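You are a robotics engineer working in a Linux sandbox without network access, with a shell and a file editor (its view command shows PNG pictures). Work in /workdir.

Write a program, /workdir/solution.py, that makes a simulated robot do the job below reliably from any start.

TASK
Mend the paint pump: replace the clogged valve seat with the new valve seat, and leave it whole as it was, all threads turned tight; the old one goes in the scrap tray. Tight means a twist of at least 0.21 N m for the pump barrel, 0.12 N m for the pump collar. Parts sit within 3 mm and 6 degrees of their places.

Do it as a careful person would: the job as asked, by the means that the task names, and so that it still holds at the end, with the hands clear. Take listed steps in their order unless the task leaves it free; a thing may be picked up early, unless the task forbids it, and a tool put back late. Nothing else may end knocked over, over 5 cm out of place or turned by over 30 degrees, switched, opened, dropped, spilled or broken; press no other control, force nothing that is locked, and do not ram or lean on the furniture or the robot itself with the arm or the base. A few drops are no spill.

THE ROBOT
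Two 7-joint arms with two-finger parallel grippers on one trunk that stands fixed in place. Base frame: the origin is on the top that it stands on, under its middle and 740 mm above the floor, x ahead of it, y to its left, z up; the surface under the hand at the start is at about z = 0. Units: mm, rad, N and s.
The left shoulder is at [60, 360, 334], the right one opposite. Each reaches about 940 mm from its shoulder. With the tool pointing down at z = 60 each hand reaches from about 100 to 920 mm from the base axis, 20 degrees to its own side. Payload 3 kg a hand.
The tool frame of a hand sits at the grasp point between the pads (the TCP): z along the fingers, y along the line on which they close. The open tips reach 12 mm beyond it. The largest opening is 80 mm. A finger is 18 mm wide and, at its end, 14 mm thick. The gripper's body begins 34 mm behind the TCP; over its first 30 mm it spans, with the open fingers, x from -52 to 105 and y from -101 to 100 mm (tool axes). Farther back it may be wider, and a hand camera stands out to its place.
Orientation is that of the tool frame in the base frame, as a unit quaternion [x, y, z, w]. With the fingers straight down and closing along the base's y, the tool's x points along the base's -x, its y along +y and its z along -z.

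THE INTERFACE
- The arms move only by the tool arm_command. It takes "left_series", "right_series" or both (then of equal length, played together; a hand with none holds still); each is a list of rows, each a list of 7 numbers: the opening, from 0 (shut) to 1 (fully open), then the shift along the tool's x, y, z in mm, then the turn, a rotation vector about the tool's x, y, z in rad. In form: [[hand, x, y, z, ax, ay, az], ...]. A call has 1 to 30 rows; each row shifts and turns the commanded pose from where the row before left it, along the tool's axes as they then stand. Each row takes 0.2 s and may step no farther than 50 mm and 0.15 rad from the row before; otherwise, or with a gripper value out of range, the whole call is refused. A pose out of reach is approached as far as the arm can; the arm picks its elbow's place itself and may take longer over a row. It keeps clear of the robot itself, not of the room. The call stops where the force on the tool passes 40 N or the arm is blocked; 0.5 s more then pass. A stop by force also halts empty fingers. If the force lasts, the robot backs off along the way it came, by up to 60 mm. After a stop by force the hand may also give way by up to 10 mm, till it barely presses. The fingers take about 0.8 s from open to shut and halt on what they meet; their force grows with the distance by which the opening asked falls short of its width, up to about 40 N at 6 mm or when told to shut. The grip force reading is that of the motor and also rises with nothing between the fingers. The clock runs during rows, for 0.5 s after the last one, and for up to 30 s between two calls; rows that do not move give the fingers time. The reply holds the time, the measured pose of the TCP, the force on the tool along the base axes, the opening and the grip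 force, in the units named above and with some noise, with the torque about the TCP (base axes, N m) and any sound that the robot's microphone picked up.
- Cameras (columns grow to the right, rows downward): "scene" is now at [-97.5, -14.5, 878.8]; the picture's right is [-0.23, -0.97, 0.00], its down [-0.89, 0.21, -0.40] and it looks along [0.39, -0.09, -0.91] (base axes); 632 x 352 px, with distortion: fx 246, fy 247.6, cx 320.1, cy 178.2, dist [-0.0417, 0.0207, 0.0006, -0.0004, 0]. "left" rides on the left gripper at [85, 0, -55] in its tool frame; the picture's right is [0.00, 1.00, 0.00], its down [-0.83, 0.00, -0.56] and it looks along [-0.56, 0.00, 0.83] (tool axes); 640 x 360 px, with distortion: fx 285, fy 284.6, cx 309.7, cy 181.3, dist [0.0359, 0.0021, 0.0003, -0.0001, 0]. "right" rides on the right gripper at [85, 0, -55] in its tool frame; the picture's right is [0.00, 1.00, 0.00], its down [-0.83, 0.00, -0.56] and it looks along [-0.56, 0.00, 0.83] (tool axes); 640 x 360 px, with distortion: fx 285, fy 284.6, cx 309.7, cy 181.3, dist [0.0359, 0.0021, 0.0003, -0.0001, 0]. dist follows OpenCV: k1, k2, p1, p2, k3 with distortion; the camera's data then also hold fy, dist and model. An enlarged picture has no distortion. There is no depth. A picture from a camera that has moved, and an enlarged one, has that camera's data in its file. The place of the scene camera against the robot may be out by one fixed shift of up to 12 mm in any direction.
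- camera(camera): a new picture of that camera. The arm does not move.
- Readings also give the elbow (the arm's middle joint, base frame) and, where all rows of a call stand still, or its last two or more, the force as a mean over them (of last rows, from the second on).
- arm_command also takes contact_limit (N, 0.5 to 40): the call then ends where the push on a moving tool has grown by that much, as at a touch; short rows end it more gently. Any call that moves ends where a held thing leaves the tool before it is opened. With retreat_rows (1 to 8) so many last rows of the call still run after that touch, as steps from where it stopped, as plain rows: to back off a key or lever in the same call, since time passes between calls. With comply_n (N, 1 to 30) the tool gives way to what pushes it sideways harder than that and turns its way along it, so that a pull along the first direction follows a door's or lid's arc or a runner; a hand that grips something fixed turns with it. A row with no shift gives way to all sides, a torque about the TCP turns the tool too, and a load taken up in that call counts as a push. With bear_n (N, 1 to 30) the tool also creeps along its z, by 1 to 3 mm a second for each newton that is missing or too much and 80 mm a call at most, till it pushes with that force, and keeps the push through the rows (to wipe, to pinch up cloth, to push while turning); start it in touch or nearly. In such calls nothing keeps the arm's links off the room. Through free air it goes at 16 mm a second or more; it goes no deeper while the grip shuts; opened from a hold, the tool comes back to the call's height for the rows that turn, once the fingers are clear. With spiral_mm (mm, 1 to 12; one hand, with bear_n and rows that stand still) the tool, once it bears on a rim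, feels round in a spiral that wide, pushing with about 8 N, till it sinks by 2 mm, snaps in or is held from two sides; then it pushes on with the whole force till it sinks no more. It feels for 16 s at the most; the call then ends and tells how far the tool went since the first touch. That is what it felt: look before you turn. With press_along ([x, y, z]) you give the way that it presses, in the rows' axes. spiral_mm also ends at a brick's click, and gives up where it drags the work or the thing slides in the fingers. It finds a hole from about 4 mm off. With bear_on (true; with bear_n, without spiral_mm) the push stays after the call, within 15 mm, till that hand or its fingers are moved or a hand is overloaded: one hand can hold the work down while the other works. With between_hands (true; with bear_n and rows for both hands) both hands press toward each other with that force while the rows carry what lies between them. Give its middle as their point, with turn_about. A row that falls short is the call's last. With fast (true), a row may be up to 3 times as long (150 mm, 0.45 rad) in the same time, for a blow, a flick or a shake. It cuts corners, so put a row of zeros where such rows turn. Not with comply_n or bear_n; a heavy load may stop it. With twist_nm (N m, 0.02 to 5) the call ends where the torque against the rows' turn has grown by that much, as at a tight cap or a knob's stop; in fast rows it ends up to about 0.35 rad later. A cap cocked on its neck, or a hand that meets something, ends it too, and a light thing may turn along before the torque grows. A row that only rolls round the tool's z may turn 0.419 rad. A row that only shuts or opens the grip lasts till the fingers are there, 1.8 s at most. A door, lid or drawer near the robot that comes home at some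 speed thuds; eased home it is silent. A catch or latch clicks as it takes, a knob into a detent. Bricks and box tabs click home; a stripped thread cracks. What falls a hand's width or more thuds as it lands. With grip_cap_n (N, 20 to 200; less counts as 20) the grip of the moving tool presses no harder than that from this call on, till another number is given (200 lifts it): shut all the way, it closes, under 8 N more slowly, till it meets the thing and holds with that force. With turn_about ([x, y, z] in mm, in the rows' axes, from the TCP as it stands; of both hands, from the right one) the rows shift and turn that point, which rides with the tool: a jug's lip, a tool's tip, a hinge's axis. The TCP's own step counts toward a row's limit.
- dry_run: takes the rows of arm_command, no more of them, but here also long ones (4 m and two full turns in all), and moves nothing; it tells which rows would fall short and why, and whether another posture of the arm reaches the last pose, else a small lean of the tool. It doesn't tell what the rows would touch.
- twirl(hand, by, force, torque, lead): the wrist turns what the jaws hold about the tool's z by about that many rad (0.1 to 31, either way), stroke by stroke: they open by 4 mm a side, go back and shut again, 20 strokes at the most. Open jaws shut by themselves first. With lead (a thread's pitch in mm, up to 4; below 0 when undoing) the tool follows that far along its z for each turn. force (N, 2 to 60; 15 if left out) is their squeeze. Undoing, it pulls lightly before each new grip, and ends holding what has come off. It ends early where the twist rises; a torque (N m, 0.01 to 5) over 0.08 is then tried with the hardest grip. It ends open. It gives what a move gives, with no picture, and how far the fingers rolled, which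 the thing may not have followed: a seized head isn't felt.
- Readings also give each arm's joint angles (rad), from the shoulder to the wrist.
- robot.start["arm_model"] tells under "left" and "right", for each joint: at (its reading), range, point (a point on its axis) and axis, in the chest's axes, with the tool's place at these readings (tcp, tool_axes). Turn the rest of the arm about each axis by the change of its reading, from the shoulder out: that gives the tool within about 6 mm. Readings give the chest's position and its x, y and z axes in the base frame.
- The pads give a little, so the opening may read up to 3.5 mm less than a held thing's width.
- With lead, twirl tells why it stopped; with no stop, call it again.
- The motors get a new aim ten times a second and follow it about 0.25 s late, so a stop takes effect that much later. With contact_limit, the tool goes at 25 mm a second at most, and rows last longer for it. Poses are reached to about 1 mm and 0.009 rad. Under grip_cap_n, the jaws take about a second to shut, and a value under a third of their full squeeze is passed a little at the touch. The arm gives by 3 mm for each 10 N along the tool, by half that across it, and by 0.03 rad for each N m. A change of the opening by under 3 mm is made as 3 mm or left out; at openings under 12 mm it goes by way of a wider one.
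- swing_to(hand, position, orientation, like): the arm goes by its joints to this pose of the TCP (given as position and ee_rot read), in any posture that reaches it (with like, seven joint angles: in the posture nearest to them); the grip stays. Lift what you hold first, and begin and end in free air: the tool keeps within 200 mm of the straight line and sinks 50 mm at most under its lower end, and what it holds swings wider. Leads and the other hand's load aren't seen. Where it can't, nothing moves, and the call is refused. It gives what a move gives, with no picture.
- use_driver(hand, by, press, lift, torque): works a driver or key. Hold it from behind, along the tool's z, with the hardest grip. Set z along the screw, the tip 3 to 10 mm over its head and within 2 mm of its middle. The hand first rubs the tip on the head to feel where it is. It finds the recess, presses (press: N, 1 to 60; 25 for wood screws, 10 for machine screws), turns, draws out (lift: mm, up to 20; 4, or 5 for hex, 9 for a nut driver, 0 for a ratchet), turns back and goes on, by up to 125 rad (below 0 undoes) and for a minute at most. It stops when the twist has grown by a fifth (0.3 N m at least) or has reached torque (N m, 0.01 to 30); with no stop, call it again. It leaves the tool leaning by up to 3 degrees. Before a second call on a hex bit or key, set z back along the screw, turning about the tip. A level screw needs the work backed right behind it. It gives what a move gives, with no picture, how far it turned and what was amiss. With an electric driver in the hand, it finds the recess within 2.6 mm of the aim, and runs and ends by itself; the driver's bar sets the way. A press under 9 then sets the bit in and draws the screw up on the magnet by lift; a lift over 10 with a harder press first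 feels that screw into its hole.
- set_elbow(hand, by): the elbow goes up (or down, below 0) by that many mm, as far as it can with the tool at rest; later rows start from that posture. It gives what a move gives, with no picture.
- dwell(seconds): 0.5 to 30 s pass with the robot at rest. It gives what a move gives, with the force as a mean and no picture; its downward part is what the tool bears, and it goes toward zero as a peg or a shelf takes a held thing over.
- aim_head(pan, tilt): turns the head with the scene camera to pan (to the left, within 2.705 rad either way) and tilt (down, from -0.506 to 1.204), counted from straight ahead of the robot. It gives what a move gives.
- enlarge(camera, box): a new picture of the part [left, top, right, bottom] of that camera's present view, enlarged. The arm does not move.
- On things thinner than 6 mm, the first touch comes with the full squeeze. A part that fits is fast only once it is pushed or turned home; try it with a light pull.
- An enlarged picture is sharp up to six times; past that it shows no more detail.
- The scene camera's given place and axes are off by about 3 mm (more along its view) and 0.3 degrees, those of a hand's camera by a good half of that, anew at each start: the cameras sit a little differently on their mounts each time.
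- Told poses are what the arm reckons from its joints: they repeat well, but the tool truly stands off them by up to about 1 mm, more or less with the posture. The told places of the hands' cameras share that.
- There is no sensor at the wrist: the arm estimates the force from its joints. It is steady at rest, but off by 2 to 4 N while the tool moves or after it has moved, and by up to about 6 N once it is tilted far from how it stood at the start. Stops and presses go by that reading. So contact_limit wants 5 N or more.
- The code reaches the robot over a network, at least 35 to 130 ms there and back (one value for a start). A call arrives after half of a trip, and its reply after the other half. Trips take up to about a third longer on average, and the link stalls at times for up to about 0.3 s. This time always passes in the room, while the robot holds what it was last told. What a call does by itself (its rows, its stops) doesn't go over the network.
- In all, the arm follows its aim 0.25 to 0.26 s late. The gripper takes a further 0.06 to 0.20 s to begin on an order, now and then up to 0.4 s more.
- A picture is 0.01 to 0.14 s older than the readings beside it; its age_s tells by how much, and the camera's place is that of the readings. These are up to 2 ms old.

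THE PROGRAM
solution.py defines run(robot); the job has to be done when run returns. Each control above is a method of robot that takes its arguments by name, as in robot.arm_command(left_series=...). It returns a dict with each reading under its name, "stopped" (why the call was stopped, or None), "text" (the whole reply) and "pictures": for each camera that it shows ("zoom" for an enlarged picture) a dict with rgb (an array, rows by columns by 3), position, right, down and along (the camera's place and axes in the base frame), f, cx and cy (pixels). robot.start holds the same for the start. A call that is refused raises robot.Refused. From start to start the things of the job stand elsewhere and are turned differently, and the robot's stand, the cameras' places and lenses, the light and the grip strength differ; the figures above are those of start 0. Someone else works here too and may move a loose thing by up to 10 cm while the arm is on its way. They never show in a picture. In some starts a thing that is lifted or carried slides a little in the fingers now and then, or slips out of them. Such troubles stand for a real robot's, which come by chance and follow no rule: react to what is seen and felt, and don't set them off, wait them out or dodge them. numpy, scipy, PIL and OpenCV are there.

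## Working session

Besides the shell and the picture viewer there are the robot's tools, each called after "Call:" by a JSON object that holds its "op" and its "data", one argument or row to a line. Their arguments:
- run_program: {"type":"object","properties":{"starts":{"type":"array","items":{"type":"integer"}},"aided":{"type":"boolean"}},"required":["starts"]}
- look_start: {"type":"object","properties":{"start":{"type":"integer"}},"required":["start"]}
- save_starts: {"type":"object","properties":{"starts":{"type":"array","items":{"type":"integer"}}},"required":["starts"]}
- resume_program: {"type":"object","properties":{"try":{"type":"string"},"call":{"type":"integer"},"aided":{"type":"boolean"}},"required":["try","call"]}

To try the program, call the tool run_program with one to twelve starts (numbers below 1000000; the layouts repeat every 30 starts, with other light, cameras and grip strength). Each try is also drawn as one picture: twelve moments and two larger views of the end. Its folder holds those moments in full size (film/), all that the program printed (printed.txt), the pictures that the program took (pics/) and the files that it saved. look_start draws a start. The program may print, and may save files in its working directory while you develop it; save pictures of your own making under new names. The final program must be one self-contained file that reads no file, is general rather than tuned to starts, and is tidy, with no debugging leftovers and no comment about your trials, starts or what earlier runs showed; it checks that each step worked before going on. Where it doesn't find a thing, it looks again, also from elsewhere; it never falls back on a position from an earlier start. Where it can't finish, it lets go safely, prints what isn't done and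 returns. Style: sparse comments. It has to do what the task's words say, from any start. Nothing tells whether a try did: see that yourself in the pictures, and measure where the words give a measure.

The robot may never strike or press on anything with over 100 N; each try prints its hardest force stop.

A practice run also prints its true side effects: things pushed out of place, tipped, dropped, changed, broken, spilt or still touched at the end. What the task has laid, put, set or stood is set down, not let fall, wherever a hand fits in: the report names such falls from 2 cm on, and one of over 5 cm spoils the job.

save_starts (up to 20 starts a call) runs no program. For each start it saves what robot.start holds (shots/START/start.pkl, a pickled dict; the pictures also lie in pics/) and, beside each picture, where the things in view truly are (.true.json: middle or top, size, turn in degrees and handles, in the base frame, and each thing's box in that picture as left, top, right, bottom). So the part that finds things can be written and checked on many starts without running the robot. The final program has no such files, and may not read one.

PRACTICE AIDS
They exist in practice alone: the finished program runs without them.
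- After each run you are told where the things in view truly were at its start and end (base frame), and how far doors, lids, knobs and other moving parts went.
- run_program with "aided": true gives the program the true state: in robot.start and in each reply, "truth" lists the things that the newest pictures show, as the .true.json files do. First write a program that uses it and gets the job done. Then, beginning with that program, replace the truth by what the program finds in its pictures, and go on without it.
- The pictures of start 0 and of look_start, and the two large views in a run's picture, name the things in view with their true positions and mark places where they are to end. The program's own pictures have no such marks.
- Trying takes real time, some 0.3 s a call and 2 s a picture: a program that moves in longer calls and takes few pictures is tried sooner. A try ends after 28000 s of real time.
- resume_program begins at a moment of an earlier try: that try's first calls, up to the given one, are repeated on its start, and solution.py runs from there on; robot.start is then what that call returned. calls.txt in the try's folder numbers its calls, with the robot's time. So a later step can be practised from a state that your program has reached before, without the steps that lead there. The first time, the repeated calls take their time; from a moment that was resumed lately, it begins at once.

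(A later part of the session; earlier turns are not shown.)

```bash
cd /workdir && ls && ls dev && wc -l dev/p*.py
```

```text
dev
dev_ctx4
pics
runs
shots
solution.py
start0
a1.py
a1base.py
a2.py
build.py
e1.py
e10.py
e11.py
e2.py
e3.py
e4.py
e5.py
e6.py
e7.py
e8.py
e9.py
ed.py
fake.py
fake_hooks.py
fuzz.py
fuzzp.py
kin.py
last.sh
lf.sh
lg.sh
lib0.py
mont.py
p0_log.py
p1_geo.py
p2_shape.py
p3_vis.py
p4_arm.py
p5_find.py
p6_world.py
p7_job.py
st.sh
tight.py
vt.py
x1.py
x2.py
x20.py
x30.py
x31.py
   29 dev/p0_log.py
   80 dev/p1_geo.py
  149 dev/p2_shape.py
  203 dev/p3_vis.py
  272 dev/p4_arm.py
  106 dev/p5_find.py
  396 dev/p6_world.py
  794 dev/p7_job.py
 2029 total
```

```bash
cd /workdir && cat dev/p1_geo.py dev/p0_log.py dev/p2_shape.py
```

```text
"""Mend the paint pump: swap the clogged valve seat for the new one.

The barrel comes off with collar, plunger and head still on it. The small parts wait on the
tub's lid while the seat is changed. Lengths are in mm, angles in rad, in the base frame.
"""
from contextlib import suppress
from itertools import chain, islice, product

import cv2
import numpy as np
from scipy.spatial.transform import Rotation

UP = np.array([0.0, 0.0, 1.0])
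LEVEL = np.eye(3)
TAU = 2 * np.pi


class Failed(Exception):
    """A step did not work."""


def norm(v):
    return float(np.linalg.norm(v))


def unit(v):
    return np.asarray(v, float) / norm(v)


def wrap(angle):
    return (angle + np.pi) % TAU - np.pi


def bearing(v):
    return float(np.arctan2(v[1], v[0]))


def toward(angle):
    return np.array([np.cos(angle), np.sin(angle), 0.0])


def at_height(p, z):
    return np.array([p[0], p[1], z], float)


def turn(vector):
    angle = norm(vector)
    if angle < 1e-12:
        return LEVEL
    x, y, z = np.asarray(vector) / angle
    k = np.array([[0, -z, y], [z, 0, -x], [-y, x, 0]])
    return LEVEL + np.sin(angle) * k + (1 - np.cos(angle)) * k @ k


def turn_vector(rotation):
    return Rotation.from_matrix(rotation).as_rotvec()


def lean(axes):
    return float(np.arccos(np.clip(axes[2, 2], -1, 1)))


def grid(*ranges):
    return np.stack(np.meshgrid(*(np.arange(*r) for r in ranges)), -1).reshape(-1, len(ranges))


def disc(radius, step):
    points = step * grid(*[(-int(radius / step), int(radius / step) + 1)] * 2, (0.0, 1))
    return points[np.linalg.norm(points, axis=1) <= radius]


def ring(count):
    return np.array([toward(a) for a in np.arange(count) * TAU / count])


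def tool_down(side, tilt=0.0):
    """Tool axes for a hand that leans toward the bearing `side`, its camera on top."""
    return turn(UP * side) @ np.diag([-1.0, 1.0, -1.0]) @ turn([0, tilt, 0])


import pickle, time
np.set_printoptions(precision=2, suppress=True, linewidth=200)
class Log:
    def __init__(s): s.shots=[]; s.tag=''; s.T={}; s.t=0; s.job=None
    def __call__(s,*a):
        with open('log.txt','a') as f: print(f'{s.t:6.1f}',*a,file=f)
    def note(s,r):
        s.t=r.get('time_s',s.t)
        for o in r.get('truth') or []: s.T[o['name']]=o
    def step(s,a,r,n,opt):
        s.note(r)
        extra=[l[:140] for l in r['text'].split('\n') if not l.startswith(('left_','right_','chest','head pan','time_s','left joints','right joints'))]
        s(f"    . {a.name[0]} n={n} p={a.p.round(1)} s={np.degrees(a.pose[3:]).round(1)} w={a.width} f={a.force} tz={a.torque[2]} q3={a.joints[2]:.2f}",opt or '',extra or '')
    def shot(s,cam,r):
        s.note(r); p=dict(r['pictures']['zoom']); p['png']=cv2.imencode('.jpg',p.pop('rgb'),[1,97])[1]
        d=dict(tag=s.tag,cam=cam,pic=p,truth=r.get('truth'),t=s.t,read={k:v for k,v in r.items() if k.startswith(cam)})
        s.shots.append(1)
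        with open('shots.pkl','ab') as f: pickle.dump(d,f)
        s(f'    shot {len(s.shots)-1} {cam} {s.tag}')
    def truth(s,*names):
        return [(n,s.T[n]['centre'],s.T[n].get('yaw'),s.T[n].get('tilt')) for n in names if n in s.T and 'centre' in s.T[n]]
    def part(s,p):
        return s.truth({'old seat':'clogged valve seat','new seat':'valve seat','barrel':'pump barrel'}.get(p.name) or {'poppet':'steel poppet','cage':'poppet cage'}.get(p.name,p.name))
    def where(s):
        import traceback,sys
        return [f'{f.name}:{f.lineno}' for f in traceback.extract_tb(sys.exc_info()[2])][1:]
LOG=Log()


class Solid:
    """A turned shape, from closed (radius, height) profiles that run upward on the outside."""
    GRAIN = 4

    def __init__(self, *profiles):
        self.profiles = [np.array(p, float) for p in profiles]
        self.radius, self.height = np.vstack(self.profiles).max(0)
        size = (np.array([self.height, self.radius]) * self.GRAIN + 6).astype(int)
        body = np.zeros(size, np.uint8)
        for p in self.profiles:
            cv2.fillPoly(body, [np.round((p + [0, 0.5]) * self.GRAIN).astype(np.int32)], 1)
        self.body = cv2.erode(body, np.ones((3, 3), np.uint8)) > 0
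        rims = []
        for r, z in np.unique(np.vstack(self.profiles), axis=0):
            a = np.linspace(0, TAU, int(min(5 * r, 100 + r)), endpoint=False)
            c, s = np.cos(a), np.sin(a)
            rims.append(np.c_[r * c, r * s, z + 0 * a, -s, c, 0 * a])
        self.rims = np.vstack(rims)

    def carrying(self, other, height):
        return Solid(*self.profiles, *(p + [0, height] for p in other.profiles))

    def hides(self, points, eye):
        rays = eye - points
        far = np.linalg.norm(rays, axis=1)[:, None]
        rays = rays / far
        span = np.hypot(self.radius, self.height / 2)
        middle = ((UP * self.height / 2 - points) * rays).sum(1)[:, None]
        first, last = np.clip(middle - span, 0.6, far), np.clip(middle + span, 0.6, far)
        p = points[:, None] + rays[:, None] * (first + np.linspace(0, 1, 44) ** 1.6 * (last - first))[..., None]
        rows = np.clip((p[..., 2] + 0.5) * self.GRAIN + 0.5, 0, self.body.shape[0] - 1).astype(int)
        cols = np.minimum(np.hypot(p[..., 0], p[..., 1]) * self.GRAIN + 0.5, self.body.shape[1] - 1)
        return self.body[rows, cols.astype(int)].any(1)

    def outline(self, eye):
        """Points and directions of the rims and flanks that show from `eye`, in the shape's axes."""
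        lines = [self.rims]
        for p in self.profiles:
            for (r0, z0), (r1, z1) in zip(p, p[1:]):
                if z1 - z0 < 2:
                    continue
                c = (r0 + (r1 - r0) / (z1 - z0) * (eye[2] - z0)) / max(norm(eye[:2]), 1e-6)
                t = np.linspace(0.1, 0.9, int(min(z1 - z0, 40)))[:, None]
                for side in (1, -1) if abs(c) < 1 else ():
                    out = toward(bearing(eye) + side * np.arccos(c))
                    a, b = out * r0 + UP * z0, out * r1 + UP * z1
                    lines.append(np.c_[a + t * (b - a), np.tile(unit(b - a), (len(t), 1))])
        lines = np.vstack(lines)
        lines = lines[~self.hides(lines[:, :3], eye)]
        return lines[:, :3], lines[:, 3:]


def beyond(sides):
    """Signed distance from a box, given the distances past each pair of its faces."""
    return np.linalg.norm(np.maximum(sides, 0), axis=-1) + np.minimum(sides.max(-1), 0)


class Body:
    """A turned shape at a place."""

    def __init__(self, solid, foot, axes=LEVEL):
        self.solid, self.foot, self.axes = solid, np.array(foot, float), axes

    def at(self, height):
        return self.foot + self.axes[:, 2] * height

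    def middle(self):
        return self.at(self.solid.height / 2)

    def upright(self):
        return lean(self.axes) < 0.4

    def moved(self, shift, tilt=(0, 0, 0), pivot=0.0):
        axes = turn(tilt) @ self.axes
        return Body(self.solid, self.at(pivot) + shift - axes[:, 2] * pivot, axes)

    def skin(self):
        return self.solid.rims[::4, :3] @ self.axes.T + self.foot

    def hides(self, points, eye):
        return self.solid.hides((points - self.foot) @ self.axes, (eye - self.foot) @ self.axes)

    def gap(self, points):
        p = (points - self.foot) @ self.axes
        r, z = np.hypot(p[:, 0], p[:, 1]), p[:, 2]
        return np.min([beyond(np.c_[r - q[:, 0].max(), np.maximum(z - q[:, 1].max(), q[:, 1].min() - z)])
                       for q in self.solid.profiles], 0)


def resting(solid, pivot, point, tilt, heading):
    """A body that lies on `point` with the height `pivot` of its axis over it, its top tilted toward `heading`."""
    axes = turn(UP * heading) @ turn([0, tilt, 0])
    lowest = (np.vstack(solid.profiles) @ [-np.sin(tilt), np.cos(tilt)]).min()
    return Body(solid, at_height(point - axes[:, 2] * pivot, point[2] - lowest), axes)


class Slab:
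    """A box, from its extents along its own axes."""

    def __init__(self, extents, origin=np.zeros(3), axes=LEVEL):
        self.extents, self.origin, self.axes = np.array(extents, float), origin, axes
        self.middle, self.half = origin + axes @ self.extents.mean(1), np.ptp(self.extents, axis=1) / 2

    def gap(self, points):
        return beyond(np.abs((points - self.middle) @ self.axes) - self.half)

    def hides(self, points, eye):
        start, rays = (points - self.middle) @ self.axes, (eye - points) @ self.axes + 1e-9
        a, b = (-self.half - start) / rays, (self.half - start) / rays
        return np.maximum(np.minimum(a, b).max(1), 0) < np.minimum(np.maximum(a, b).min(1), 1)

    def skin(self, step):
        lines = [np.linspace(-1, 1, int(np.ceil(2 * h / step)) + 1) for h in self.half]
        grid = np.stack(np.meshgrid(*lines), -1).reshape(-1, 3)
        return self.middle + grid[np.abs(grid).max(1) == 1] * self.half @ self.axes.T


class Balls:
    def __init__(self, centres, radii):
        self.centres, self.radii = centres, radii

    def gap(self, points):
        return (np.linalg.norm(points[:, None] - self.centres, axis=2) - self.radii).min(1)


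def drum(radius, low, high):
    return [(0, low), (radius, low), (radius, high), (0, high)]


LID, BOSS, NECK, TRAY_FLOOR = 124.0, 132.0, 144.0, 4.0
PITCH, THREAD, SUNK = 3.0, 9.5, 98.0
TUB = Solid([(0, 106), (78.7, 106), (78.7, 123.3), (0, 124)],
            [(0, 124), (22.8, 124), (21.9, 132), (0, 132)],
            [(8.5, 132), (15.4, 132), (15.4, 142.2), (13.2, 144), (8.5, 144)])
POT = Solid(drum(77, 0, 106))
SEAT = Solid([(5.5, 0), (7.2, 0), (8.1, 1), (8.1, 8), (12.4, 8), (12.4, 11), (9.2, 11), (9.2, 19), (8.3, 20),
              (5.5, 20)])
POPPET = Solid([(0, 0), (4.1, 0), (5.2, 1), (5.2, 6), (7.7, 6), (7.7, 16), (6, 18), (0, 18)])
CAGE = Solid([(0, 23), (9.7, 23), (9.7, 0), (12.45, 0), (12.45, 25.5), (11.1, 27), (0, 27)],
             [(0, 27), (6.9, 27), (6.9, 33), (5.35, 35), (0, 35)])
SPRING = Solid([(8.3, 0), (10, 0), (10, 30), (8.3, 30)])
BARREL = Solid([(0, 12), (15.5, 12), (15.5, 0), (19.4, 0), (19.4, 82), (0, 82)], drum(21.9, 82, 98))
HEAD = Solid(drum(15, 0, 24), drum(18, 24, 28))
PUMP = BARREL.carrying(HEAD, SUNK)
BASE = Solid(drum(100, 0, 420))
STAND = [Body(Solid(drum(55, 0, 85)), np.zeros(3)), Slab([(-110, 75), (-29, 29), (85, 112)])]
MAST, TABLE = Body(Solid(drum(36, 112, 800)), np.zeros(3)), Slab([(-900, 2000), (-2000, 2000), (-100, 0)])
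```

```bash
cd /workdir && cat dev/p3_vis.py dev/p5_find.py
```

```text
# hue, its spread, least saturation
YELLOW, BROWN, BLUE, TEAL, RED = (51, 14, 0.5), (31, 14, 0.42), (222, 20, 0.35), (180, 22, 0.33), (356, 16, 0.35)


class View:
    """An enlarged picture; `mount` corrects the camera's told place and axes, in its own axes."""

    def __init__(self, picture, mount=np.zeros(6), balance=np.ones(3)):
        self.rgb, self.balance = np.asarray(picture['rgb'], np.float32), balance
        self.f, self.centre = picture['f'], np.array([picture['cx'], picture['cy']])
        self.told = np.array(picture['position'], float)
        u, _, vt = np.linalg.svd(np.array([picture[k] for k in ('right', 'down', 'along')], float).T)
        self.told_axes = u @ vt
        self.size = np.array(self.rgb.shape[1::-1])
        self.soft = cv2.GaussianBlur(np.sqrt(self.rgb + 12), (0, 0), 1.0)
        self.fields, self.blockers = {}, []
        self.remount(mount)

    def remount(self, mount):
        self.eye = self.told + self.told_axes @ mount[:3]
        self.axes = self.told_axes @ turn(mount[3:])
        return self

    def project(self, points):
        p = (points - self.eye) @ self.axes
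        return self.centre + self.f * p[..., :2] / np.maximum(p[..., 2:], 1.0)

    def on_level(self, pixels, z):
        xy = (np.asarray(pixels, float) - self.centre) / self.f
        rays = np.concatenate([xy, np.ones_like(xy[..., :1])], -1) @ self.axes.T
        return self.eye + rays * (z - self.eye[2]) / np.minimum(rays[..., 2:], -1e-3)

    def scale(self, point):
        return self.f / max((point - self.eye) @ self.axes[:, 2], 1.0)

    def shows(self, pixels, margin=2):
        return ((pixels > margin) & (pixels < self.size - 1 - margin)).all(-1)

    def mask(self, colour):
        hue, spread, least = colour
        rgb = cv2.GaussianBlur(self.rgb, (0, 0), 0.7) * np.float32(self.balance / 255)
        h, s, v = cv2.split(cv2.cvtColor(rgb, cv2.COLOR_RGB2HSV))
        return ((np.abs((h - hue + 180) % 360 - 180) < spread) & (s > least) & (v > 0.08)).astype(np.float32)

    def contrast(self, size):
        """Mask of what is much lighter or darker than the `size` pixels round it."""
        light = self.rgb.mean(2)
        around = cv2.medianBlur(light.astype(np.uint8), 2 * int(np.clip(size / 2, 3, 60)) + 1)
        odd = np.abs(np.log((cv2.GaussianBlur(light, (0, 0), 0.7) + 10) / (around + 10.0))) > 0.2
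        return cv2.GaussianBlur(np.float32(odd), (0, 0), size / 30) > 0.3

    def sample(self, image, points):
        return pick(image, self.project(points))

    def field(self, blur):
        """Direction of the edges as a doubled angle, of length near 1 on a clear edge."""
        blur = max(1.0, 2 ** (round(2 * np.log2(blur)) / 2))
        if blur not in self.fields:
            image = cv2.GaussianBlur(self.soft, (0, 0), 0.6 * blur)
            gx, gy = cv2.Sobel(image, -1, 1, 0), cv2.Sobel(image, -1, 0, 1)
            xx, yy, xy = (gx * gx).sum(2), (gy * gy).sum(2), (gx * gy).sum(2)
            floor = 6 * np.median(xx + yy) + 0.6 / blur ** 2
            self.fields[blur] = np.dstack([xx - yy, 2 * xy]) / (xx + yy + floor)[..., None]
        return self.fields[blur]

    def sees(self, points, but=None):
        seen = self.shows(self.project(points)) & ((points - self.eye) @ self.axes[:, 2] > 5)
        for blocker in self.blockers:
            if getattr(blocker, 'solid', self) is not but:
                seen &= ~blocker.hides(points, self.eye)
        return seen

    def trace(self, body):
        """The visible outline: points in the body's axes, their pixels and the normals there."""
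        local, along = body.solid.outline((self.eye - body.foot) @ body.axes)
        points = local @ body.axes.T + body.foot
        pixels = self.project(points)
        d = self.project(points + 0.05 * along @ body.axes.T) - pixels
        normals = d[:, ::-1] * [1, -1] / (np.linalg.norm(d, axis=1)[:, None] + 1e-9)
        keep = self.sees(points, body.solid)
        return local[keep], pixels[keep], normals[keep]

    def match(self, body, shifts=np.zeros((1, 3)), slack=0.0):
        """How well the outline lies on edges (at most 1), for each shift of the body."""
        local, _, normals = self.trace(body)
        if len(local) < 20:
            return np.zeros(len(shifts))
        every = 1 + len(local) * len(shifts) // 250000
        points = (local @ body.axes.T + body.foot)[::every]
        blur = slack * self.scale(points.mean(0))
        return self.agreement(self.project(points + shifts[:, None]), normals[::every], blur).mean(1)

    def agreement(self, pixels, normals, blur):
        x, y = np.moveaxis(normals, -1, 0)
        return (pick(self.field(max(1.0, blur)), pixels) * np.stack([x * x - y * y, 2 * x * y], -1)).sum(-1)

    def edges(self, pixels, normals, reach):
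        """Offset of the nearest clear edge along each normal, and how far it can be trusted."""
        t = np.arange(-np.ceil(reach) - 2, np.ceil(reach) + 2.1, 0.5)
        along = normals[:, ::-1] * [1, -1]
        line = pixels[:, None] + normals[:, None] * t[:, None]
        line = sum(pick(self.soft, line + k * along[:, None]) for k in (-1.5, 0, 1.5)) / 3
        rise = np.linalg.norm(line[:, 4:] - line[:, :-4], axis=2)
        t = t[2:-2]
        peak = (rise[:, 1:-1] >= rise[:, :-2]) & (rise[:, 1:-1] > rise[:, 2:])
        merit = peak * np.sqrt(rise[:, 1:-1]) * np.exp(-(t[1:-1] / reach) ** 2)
        i, k = np.arange(len(pixels)), merit.argmax(1) + 1
        a, b, c = rise[i, k - 1], rise[i, k], rise[i, k + 1]
        offset = t[k] + 0.25 * np.clip((c - a) / np.maximum(2 * b - a - c, 1e-6), -1, 1)
        return offset, peak.any(1) * b ** 2 / (b ** 2 + 0.5 ** 2)


def pick(image, pixels):
    flat = pixels.reshape(-1, 2).astype(np.float32)
    padded = np.pad(flat, ((0, -len(flat) % 256), (0, 0))).reshape(-1, 256, 2)
    values = cv2.remap(image, padded, None, cv2.INTER_LINEAR)
    return values.reshape(-1, *image.shape[2:])[:len(flat)].reshape(pixels.shape[:-1] + image.shape[2:])


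def fit(scene, spread, reaches=(1.2, 0.8, 0.5, 0.35, 0.35)):
    """Find the x, near 0 within `spread`, that lays the outlines on the edges.

    scene(x) yields pairs of a view and a body.
    """
    spread = np.array(spread, float)
    x = np.zeros(len(spread))
    for reach in reaches:
        traces, gaps, trust = [], [], []
        for view, body in scene(x):
            local, pixels, normals = view.trace(body)
            traces.append((local, pixels, normals))
            if len(local):
                span = np.clip(reach * view.scale(body.at(local[:, 2].mean())), 1.5, 14)
                offset, weight = view.edges(pixels, normals, span)
                gaps.append(offset)
                trust.append(np.c_[weight, np.full(len(local), 0.35 * span)])
        if not gaps:
            break
        gaps, (weight, width) = np.concatenate(gaps), np.vstack(trust).T
        slope = np.array([np.concatenate([
            ((view.project(local @ body.axes.T + body.foot) - pixels) * normals).sum(1)
            for (view, body), (local, pixels, normals) in zip(scene(x + d), traces)])
            for d in np.diag(spread) * 0.01]).T * 100
        step = np.zeros(len(x))
        for k in range(6):
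            w = 0.3 * weight / width ** 2 / (1 + ((gaps - slope @ step) / (width * (1 + (k < 2)))) ** 2) ** 2
            step = np.linalg.solve(slope.T * w @ slope + np.eye(len(x)), slope.T * w @ gaps - x / spread)
        x = x + step * spread
    return x


def place(view, body, radius):
    """The body at its best level shift within `radius`, and how well it matches there."""
    while radius > 0.8:
        step = max(0.35, radius / 14)
        shifts = disc(radius, step)
        body = body.moved(shifts[view.match(body, shifts, slack=0.6 * step).argmax()])
        radius = 2 * step
    body = body.moved([*fit(lambda x: [(view, body.moved([*x, 0]))], [1, 1], (0.7, 0.45, 0.35)), 0])
    return body, view.match(body)[0]


def on_axis(view, body, rises, play):
    """The body at the best of the rises along its axis, with `play` to the sides, and how well it matches."""
    body = body.moved(UP * rises[view.match(body, rises[:, None] * UP, 0.5).argmax()])

    def posed(x):
        return body.moved(x[:3], [*x[3:], 0])

    body = posed(fit(lambda x: [(view, posed(x))], [play, play, 2, play / 20, play / 20]))
    return body, view.match(body)[0]


class Camera:
    def __init__(self, robot, name):
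        self.robot, self.name, self.frame = robot, name, None
        self.mount, self.balance = np.zeros(6), np.ones(3)

    def take_frame(self, origin=np.zeros(3), axes=LEVEL):
        """A plain picture tells where points, given from this origin in these axes, fall in the view."""
        picture = dict(self.robot.camera(camera=self.name)['pictures'][self.name])
        picture['position'] = np.array(picture['position']) - origin
        for key in ('position', 'right', 'down', 'along'):
            picture[key] = np.array(picture[key]) @ axes
        self.frame = View(picture)

    def enlarge(self, point, radius):
        size = self.frame.size
        half = size * np.clip(radius * self.frame.scale(point) / size[1], 1 / 12, 0.5)
        middle = np.clip(self.frame.project(point), half, size - half)
        reply = self.robot.enlarge(camera=self.name, box=[int(round(v)) for v in (*(middle - half), *(middle + half))])
        LOG.shot(self.name, reply)  # debug
        return View(reply['pictures']['zoom'], self.mount, self.balance)

    def set_white(self, views, tub):
        """Take the colour cast from the grey lid."""
        points = tub.at(LID) + disc(72, 4)
        grey = np.median(np.vstack([view.sample(view.rgb, points)[view.sees(points)] for view in views]), 0) + 1
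        self.balance = grey.mean() / grey
        LOG('white', self.name, self.balance)  # debug
        for view in views:
            view.balance = self.balance

def climb(score, x, steps, rounds=4):
    """Coordinate search with halving steps."""
    x, best = np.array(x, float), score(x)
    for k in range(rounds):
        for move in np.tile(np.kron(np.diag(steps), [[1], [-1]]), (2, 1)) / 2 ** k:
            while (value := score(x + move)) > best:
                x, best = x + move, value
    return x, best


def find_tub(view):
    """A dark lid with spots of paint, on a light table."""
    light = cv2.GaussianBlur(view.rgb.mean(2), (0, 0), 1.0)
    spots, rim = grid((100, 680, 5), (-480, 480, 5), (0.0, 1)), ring(20)
    dark = (light < 0.58 * np.median(view.sample(light, spots))) * (1 - view.mask(RED))
    inside, outside = (view.sample(dark, spots[:, None] + rim * r + UP * LID).mean(1) for r in (66, 92))
    paint = cv2.dilate(view.mask(TEAL), np.ones((5, 5)))
    paint = view.sample(paint, spots[:, None] + np.vstack([rim * 30, rim * 45, rim * 60]) + UP * LID).max(1)
    score = inside - outside + 0.3 * paint
    return spots[score.argmax()] if score.max() > 0.7 else None


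def leaflet_slabs(origin, heading):
    axes = turn(UP * heading)
    return [Slab([(-4, 8), (-212, 212), (0, 308)], origin, axes @ turn([0, 0.53, 0])),
            Slab([(0, 200), (-212, 212), (0, 12)], origin, axes),
            Slab([(100, 200), (-212, 212), (0, 190)], origin, axes)]


def find_leaflet(view):
    """The middle of the leaning sheet's lower edge and the way it faces away from the robot."""
    corners = np.array([(0, -210, 0), (0, 210, 0), (155, 210, 264), (155, -210, 264)], float)
    ways = np.roll(corners, -1, 0) - corners
    along = np.repeat(ways, 16, 0)
    edge = np.repeat(corners, 16, 0) + along * np.tile(np.linspace(0.04, 0.96, 16), 4)[:, None]
    inside = corners[0] + grid((0.06, 1, 0.11), (0.06, 1, 0.147)) @ ways[:2]
    blue = view.rgb[..., 2] / (view.rgb.sum(2) + 10)
    white = cv2.GaussianBlur(blue * (view.rgb.mean(2) > 0.6 * np.median(view.rgb)), (0, 0), 2)
    table = np.median(view.sample(white, disc(200, 20) + [300, 0, 0]))
    white = np.clip((white - table) / 0.02, 0, 1) * np.clip(view.rgb.mean(2) / np.percentile(view.rgb, 75), 0, 1) ** 2

    def scores(origins, heading, blur):
        axes, origins = turn(UP * heading), origins[:, None]
        pixels = view.project(edge @ axes.T + origins)
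        d = view.project((edge + 0.01 * along) @ axes.T + origins) - pixels
        normals = d[..., ::-1] * [1, -1] / np.linalg.norm(d, axis=-1, keepdims=True)
        return view.agreement(pixels, normals, blur).mean(1) + view.sample(white, inside @ axes.T + origins).mean(1)

    spots = grid((200, 680, 8), (-450, 450, 8), (0, 1))
    tries = [(s.max(), [*spots[s.argmax(), :2], heading])
             for heading in np.arange(-0.6, 0.61, 0.05) for s in [scores(spots, heading, 3)]]
    x, score = max((climb(lambda x: scores(at_height(x, 0)[None], x[2], 1.4)[0], x, [4, 4, 0.02])
                    for _, x in sorted(tries)[-4:]), key=lambda t: t[1])
    return (at_height(x, 0), x[2]) if score > 0.7 else None


def tray_slab(origin, heading, extents=((-65, 65), (-50, 50), (0, 28))):
    return Slab(extents, at_height(origin, 0), turn(UP * heading))


def find_tray(view):
    red = view.mask(RED)
    spots = grid((40, 700, 4), (-520, 520, 4), (0, 1))
    near = view.sample(cv2.blur(red, (15, 15)), spots + UP * 20)
    if near.max() < 0.8:
        return None
    spots = spots[near > 0.5]
    middle = np.median(spots, 0)
    spots = disc(140, 2.5) + middle
    spots = spots[view.sees(spots + UP * 14)]
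    vote = view.sample(red, spots) - 0.5

    def score(x):
        return vote @ tray_slab(x, x[2]).hides(spots, view.eye)

    first = max(([*middle[:2], heading] for heading in np.arange(0, np.pi, 0.15)), key=score)
    x, best = climb(score, first, [6, 6, 0.1])
    return (at_height(x, 0), x[2]) if best > 350 else None


def peak_bearing(votes, share):
    """The middle of the highest peak in votes that go once round."""
    bearings = np.arange(len(votes)) * TAU / len(votes)
    near = np.abs(wrap(bearings - bearings[votes.argmax()])) < 0.35
    return bearing(near * np.maximum(votes - share * votes.max(), 0) @ ring(len(votes)))


def nozzle_heading(views, head):
    points = head.at(19) + ring(628)[:, None] * np.arange(26, 47, 2.0)[:, None]
    votes = 0
    for view in views:
        open_to_view = ~head.hides(points.reshape(-1, 3), view.eye).reshape(points.shape[:2])
        votes += (view.sample(view.mask(TEAL), points) * open_to_view).mean(1) / len(views)
    return peak_bearing(votes, 0.7) if votes.max() > 0.4 else None


def lid_paint(view, tub):
    """By bearing and radius: 1 where the lid shows paint, -1 where it shows none, 0 where it is hidden."""
    points = tub.at(LID) + ring(360)[:, None] * np.arange(30, 75, 2.0)[:, None]
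    return (2 * view.sample(view.mask(TEAL), points) - 1) * view.sees(points.reshape(-1, 3)).reshape(360, -1)


def lid_turn(painted, seen):
    votes = np.array([(np.roll(painted, k, 0) * seen).sum() for k in range(360)])
    return peak_bearing(votes, 0.5) if votes.max() > 10 else None
```

```bash
cd /workdir && cat dev/p4_arm.py
```

```text
HAND = np.vstack([Slab([(-24, 24), (-101, 101), (-100, -34)]).skin(16),
                  Slab([(-52, -28), (-16, 16), (-87, -46)]).skin(14),
                  Slab([(-11, 11), (-22, 22), (-15, 15)], np.array([93, 0, -69]), turn([0, -0.6, 0])).skin(14),
                  Slab([(28, 82), (-12, 12), (-97, -75)]).skin(20)])


def fingers(width, origin=np.zeros(3), axes=LEVEL):
    return [Slab([x, sorted(side * (width / 2 + np.array(y))), z], origin, axes) for side in (1, -1)
            for x, y, z in (((-9, 9), (0, 14), (-12, 12)), ((-10, 10), (4, 28), (-34, -12)))]


def pose_at(p, side, tilt=0.0):
    return np.array([*p[:3], side, tilt], float)


def shifted(pose, shift):
    return pose_at(pose[:3] + shift, *pose[3:])


def backed(pose, distance):
    return shifted(pose, -distance * tool_down(*pose[3:])[:, 2])


class Arm:
    """One arm. A pose is the tool's place, the side its hand leans to, and its tilt."""

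    def __init__(self, robot, name):
        self.robot, self.name = robot, name
        model, chest = robot.start['arm_model'][name], np.array(robot.start['chest position'])
        self.zero, self.limits = np.array(model['at']), np.array(model['range'])
        self.pivots, self.lines = np.array(model['point']) + chest, [unit(a) for a in model['axis']]
        self.tcp, self.tool = np.array(model['tcp']) + chest, np.array(model['tool_axes']).T
        self.base = at_height(self.pivots[0], 0)
        outward = np.sign(self.base[1])
        self.rest = pose_at(self.base + [240, 270 * outward, 450], outward * np.pi / 4)
        self.rest_joints = self.solve(self.rest)
        self.at_rest = self.bulk(self.rest_joints)
        self.opening, self.load, self.held_width = 1.0, np.zeros((0, 3)), 0.0
        self.calm, self.offset = True, np.zeros(3)
        self.read(robot.start)
        self.camera = Camera(robot, name)
        self.camera.take_frame(self.p, self.axes)

    def read(self, reply):
        def get(key):
            return np.array(reply[f'{self.name}_{key}'], float)
        self.axes = Rotation.from_quat(get('ee_rot')).as_matrix()
        self.p = get('position') + self.axes @ self.offset
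        self.joints, self.width = get('joint angles'), float(get('grip_width'))
        self.force, self.torque = get('force'), get('ft_torque')
        side = bearing(self.axes[:, 1]) - np.pi / 2
        self.pose = pose_at(self.p, side, np.arctan2(-self.axes[:, 2] @ toward(side), -self.axes[2, 2]))
        return reply

    def chain(self, joints):
        axes, shift, pivots, lines = LEVEL, np.zeros(3), [], []
        for pivot, line, angle in zip(self.pivots, self.lines, joints - self.zero):
            pivots.append(axes @ pivot + shift)
            lines.append(axes @ line)
            axes = axes @ turn(line * angle)
            shift = pivots[-1] - axes @ pivot
        return axes @ self.tcp + shift, axes @ self.tool, np.array(pivots), np.array(lines)

    def solve(self, pose, seed=None, margin=0.1):
        """Joint angles for a pose, with the elbow up, or None."""
        middle, half = self.limits.mean(1), np.ptp(self.limits, axis=1) / 2
        if seed is None:
            sense, out = np.sign(self.lines[0][2]), bearing(pose[:3] - self.base)
            seed = [sense * out, 0.2, 0, 2.3, 0, 0.7, wrap(sense * (out - pose[3]) - middle[6]) + middle[6]]
        q, goal = np.array(seed, float), tool_down(*pose[3:])
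        for _ in range(25):
            p, axes, pivots, lines = self.chain(q)
            miss = np.r_[(pose[:3] - p) / 300, turn_vector(goal @ axes.T)]
            if norm(miss) < 2e-3:
                return q if (np.abs(q - middle) < half - margin).all() and q[3] > 0.9 else None
            slope = np.vstack([np.cross(lines, p - pivots).T / 300, lines.T])
            ease = -0.1 * ((q - middle) / half) ** 5 - 0.3 * q * (np.arange(7) == 2)
            step = ease + slope.T @ np.linalg.solve(slope @ slope.T + 1e-4 * np.eye(6), miss - slope @ ease)
            q += step * min(1, 0.5 / np.abs(step).max())
        return None

    def links(self, joints):
        """The wrist and the forearm."""
        p, axes, pivots, lines = self.chain(joints)
        flange = np.array([(0, 0, -130), (-50, 0, -140), (0, 0, -170), (0, 0, -212)]) @ axes.T + p
        wrist = pivots[5] + np.outer([0, 55, -55], lines[5])
        forearm = np.linspace(pivots[5], pivots[3], 6)[1:-1]
        return Balls(np.vstack([flange, wrist, forearm]), np.array([52, 45, 52, 52, 60, 52, 52, 68, 68, 68, 68]))

    def bulk(self, joints):
        """The whole arm, as the other one has to keep clear of it."""
        (p, axes, pivots, _), links = self.chain(joints), self.links(joints)
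        hand = np.array([(0, -60, -50), (0, 60, -50), (70, 0, -65), (0, 0, -10)]) @ axes.T + p
        return Balls(np.vstack([links.centres, hand, pivots[1:4]]), np.r_[links.radii, 70, 70, 55, 45, 140, 110, 110])

    def hull(self, width):
        return np.vstack([HAND, *(f.skin(12) for f in fingers(width))])

    def gap(self, pose, joints, hull, obstacles):
        links = self.links(joints)
        points = np.vstack([hull @ tool_down(*pose[3:]).T + pose[:3], links.centres])
        radii = np.r_[np.zeros(len(hull)), links.radii]
        return min((o.gap(points) - radii).min() for o in obstacles)

    def room(self, poses, hull, obstacles, margin=0.15, joints=None):
        """Least clearance over poses that follow one another; very low if one is out of reach."""
        least = np.inf
        for pose in poses:
            joints = self.solve(pose, joints, margin)
            if joints is None:
                return -1000.0
            least = min(least, self.gap(pose, joints, hull, obstacles))
            if least < 0:
                break
        return least

    def sweep(self, a, b):
        """Poses from a to b, swinging round the arm's base."""
        ends = np.array([[norm((p[:3] - self.base)[:2]), bearing(p[:3] - self.base), *p[2:]] for p in (a, b)])
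        change = np.abs(ends[1] - ends[0])
        length = norm(change[:3] * [1, ends[:, 0].max(), 1])
        count = int(np.ceil(max(length / 35, norm(change[3:]) / 0.13, 1e-9)))
        return [pose_at(self.base + r * toward(angle) + UP * z, side, tilt)
                for r, angle, z, side, tilt in np.linspace(*ends, count + 1)[1:]]

    def detours(self, start, goal):
        yield [start, goal]
        for z in range(int(max(start[2], goal[2])) + 20, 470, 45):
            yield [start, *(shifted(p, UP * (z - p[2])) for p in (start, goal)), goal]
        chance = np.random.default_rng(0)
        for _ in range(200):
            ups = [p + np.r_[max(340 - p[2], 0) * chance.uniform() * np.r_[chance.normal(0, 0.35, 2), 1],
                             chance.normal(0, 0.25), -p[4] * chance.uniform()] for p in (start, goal)]
            out = np.mean([bearing(p[:3] - self.base) for p in ups]) + chance.normal(0, 0.4)
            hub = self.base + toward(out) * chance.uniform(330, 600) + UP * chance.uniform(300, 480)
            yield [start, ups[0], pose_at(hub, (start[3] + goal[3]) / 2), ups[1], goal]

    def routes(self, goal, obstacles):
        end = self.solve(goal)
        if end is None:
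            return
        hull, start = np.vstack([self.hull(self.width), self.load]), self.pose
        ends = [(p, min(self.gap(p, q, hull, obstacles), 7) - 2) for p, q in ((start, self.joints), (goal, end))]
        sense = np.sign(self.lines[0][2])
        side = start[3] + sense * (end[0] - self.joints[0] - end[6] + self.joints[6])
        side += wrap(goal[3] - side)
        ways_round = [side] + [s for s in (side - TAU, side + TAU) if abs(s - start[3]) < 5.5]
        for stops in chain(*zip(*(self.detours(start, pose_at(goal, s, goal[4])) for s in ways_round))):
            path, joints = [p for a, b in zip(stops, stops[1:]) for p in self.sweep(a, b)], self.joints
            for pose in path:
                joints = self.solve(pose, joints, margin=0.03)
                need = min(15, *(gap + 0.1 * norm((pose - p)[:2]) for p, gap in ends))
                if joints is None or self.gap(pose, joints, hull, obstacles) < need:
                    break
            else:
                yield path

    def can_follow(self, path):
        p, axes, rows = self.p, self.axes, []
        for pose in path[::-1 - len(path) // 30][::-1]:
            ahead = tool_down(*pose[3:])
            rows.append([self.opening, *map(float, np.r_[(pose[:3] - p) @ axes, turn_vector(axes.T @ ahead)])])
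            p, axes = pose[:3], ahead
        text = self.robot.dry_run(**{self.name + '_series': rows})['text']
        if 'fall short' in text: LOG('DRY', path[-1], text[:200])  # debug
        return 'fall short' not in text

    def command(self, rows, **options):
        series = [[self.opening, *map(float, row)] for row in rows]
        reply = self.read(self.robot.arm_command(**{self.name + '_series': series}, **options))
        LOG.step(self, reply, len(rows), options)  # debug
        self.calm = False
        self.check_grip()
        return reply

    def pause(self):
        if not self.calm:
            self.read(self.robot.dwell(seconds=0.5))
            self.calm = True
            self.check_grip()

    def check_grip(self):
        if self.width < self.held_width - 3:
            self.held_width = 0.0
            raise Failed(f'a part slipped from the {self.name} hand')

    def move(self, *poses, step=40.0, **options):
        """Go through the poses in straight lines; True if the arm was stopped on the way."""
        ahead = [(pose[:3] - axes @ self.offset, axes) for pose in poses for axes in [tool_down(*pose[3:])]]
        for _ in range(len(ahead) + 20):
            p, axes, rows = self.p - self.axes @ self.offset, self.axes, []
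            while ahead and len(rows) < 30:
                shift, spin = ahead[0][0] - p, turn_vector(axes.T @ ahead[0][1])
                count = np.ceil(max(norm(shift) / step, norm(spin) / 0.145, 1e-9) - 1e-6)
                if count <= 1:
                    count, ahead = 1, ahead[1:]
                rows.append(np.r_[shift @ axes, spin] / count)
                p, axes = p + shift / count, axes @ turn(spin / count)
            if self.command(rows, **options)['stopped']:
                return True
            if not ahead:
                break
        return False

    def go(self, *poses, step=40.0):
        if self.move(*poses, step=step) or norm(self.p - poses[-1][:3]) > 12:
            raise Failed(f'the {self.name} arm was held up')

    def nudge(self, shift, step=4.0, **options):
        """Shift the tool without turning it; True if it was stopped on the way."""
        count = int(np.clip(np.ceil(norm(shift) / step), 1, 30))
        return bool(self.command([np.r_[shift @ self.axes / count, 0, 0, 0]] * count, **options)['stopped'])

    def settle(self, pose, within=0.4, point=np.zeros(3)):
        """Bring a point of the tool to where the pose has it."""
        axes = tool_down(*pose[3:])
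        for k in range(6):
            self.pause()
            miss = pose[:3] - self.p + (axes - self.axes) @ point
            if norm(miss) > 4 or norm(turn_vector(self.axes.T @ axes)) > 0.013 + 0.002 * k:
                self.go(pose, step=15)
            elif norm(miss * [1, 1, 0.5]) > within + 0.04 * k:
                self.nudge(0.75 * miss)
            else:
                break

    def travel(self, goal, obstacles):
        """False, with no move, if there is no clear way."""
        path = next(filter(self.can_follow, islice(self.routes(goal, obstacles), 8)), None)
        if path:
            self.go(*path)
            self.settle(goal, 2.5)
        return bool(path)

    def tuck_elbow(self):
        if self.joints[2] > 0.1:
            turned = Rotation.from_matrix(tool_down(*self.rest[3:])).as_quat()
            self.read(self.robot.swing_to(hand=self.name, position=self.rest[:3].tolist(), orientation=turned.tolist(),
                                          like=self.rest_joints.tolist()))
            LOG('   tuck', self.name, self.joints, self.p)  # debug

    def open(self, width):
        self.opening, self.load, self.held_width = min(1.0, width / 80), self.load[:0], 0.0
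        self.command([np.zeros(6)])

    def shut(self):
        self.opening = 0.0
        self.command([np.zeros(6)])
        return self.width

    def look(self, point, radius):
        """An enlarged picture round a point."""
        self.pause()
        view = self.camera.enlarge((point - self.p) @ self.axes + self.offset, radius)
        view.blockers = fingers(self.width - 2, self.p, self.axes)
        return view

    def centre_fingers(self):
        """Put the tool's point on the plane about which the open fingers look alike."""
        view = self.look(self.p + 5 * self.axes[:, 2], 45)
        y, z = np.meshgrid(np.arange(3, 17, 0.2) + self.width / 2, np.arange(-2.0, 11))
        face, light = np.dstack([np.full_like(y, 9), y, z]), view.soft.mean(2)

        def symmetry(shift):
            a, b = (np.diff(view.sample(light, self.p + (face * [1, k, 1] + shift) @ self.axes.T)) for k in (1, -1))
            return (a * b).sum() / (norm(a) * norm(b) + 1e-9)

        shift = max(grid((0, 1), (-3, 3, 0.05), (0, 1)), key=symmetry)
        LOG('fingers', self.name, shift[1], symmetry(shift))  # debug
        if symmetry(shift) > 0.6:
            self.offset, self.p = self.offset + shift, self.p + self.axes @ shift
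```

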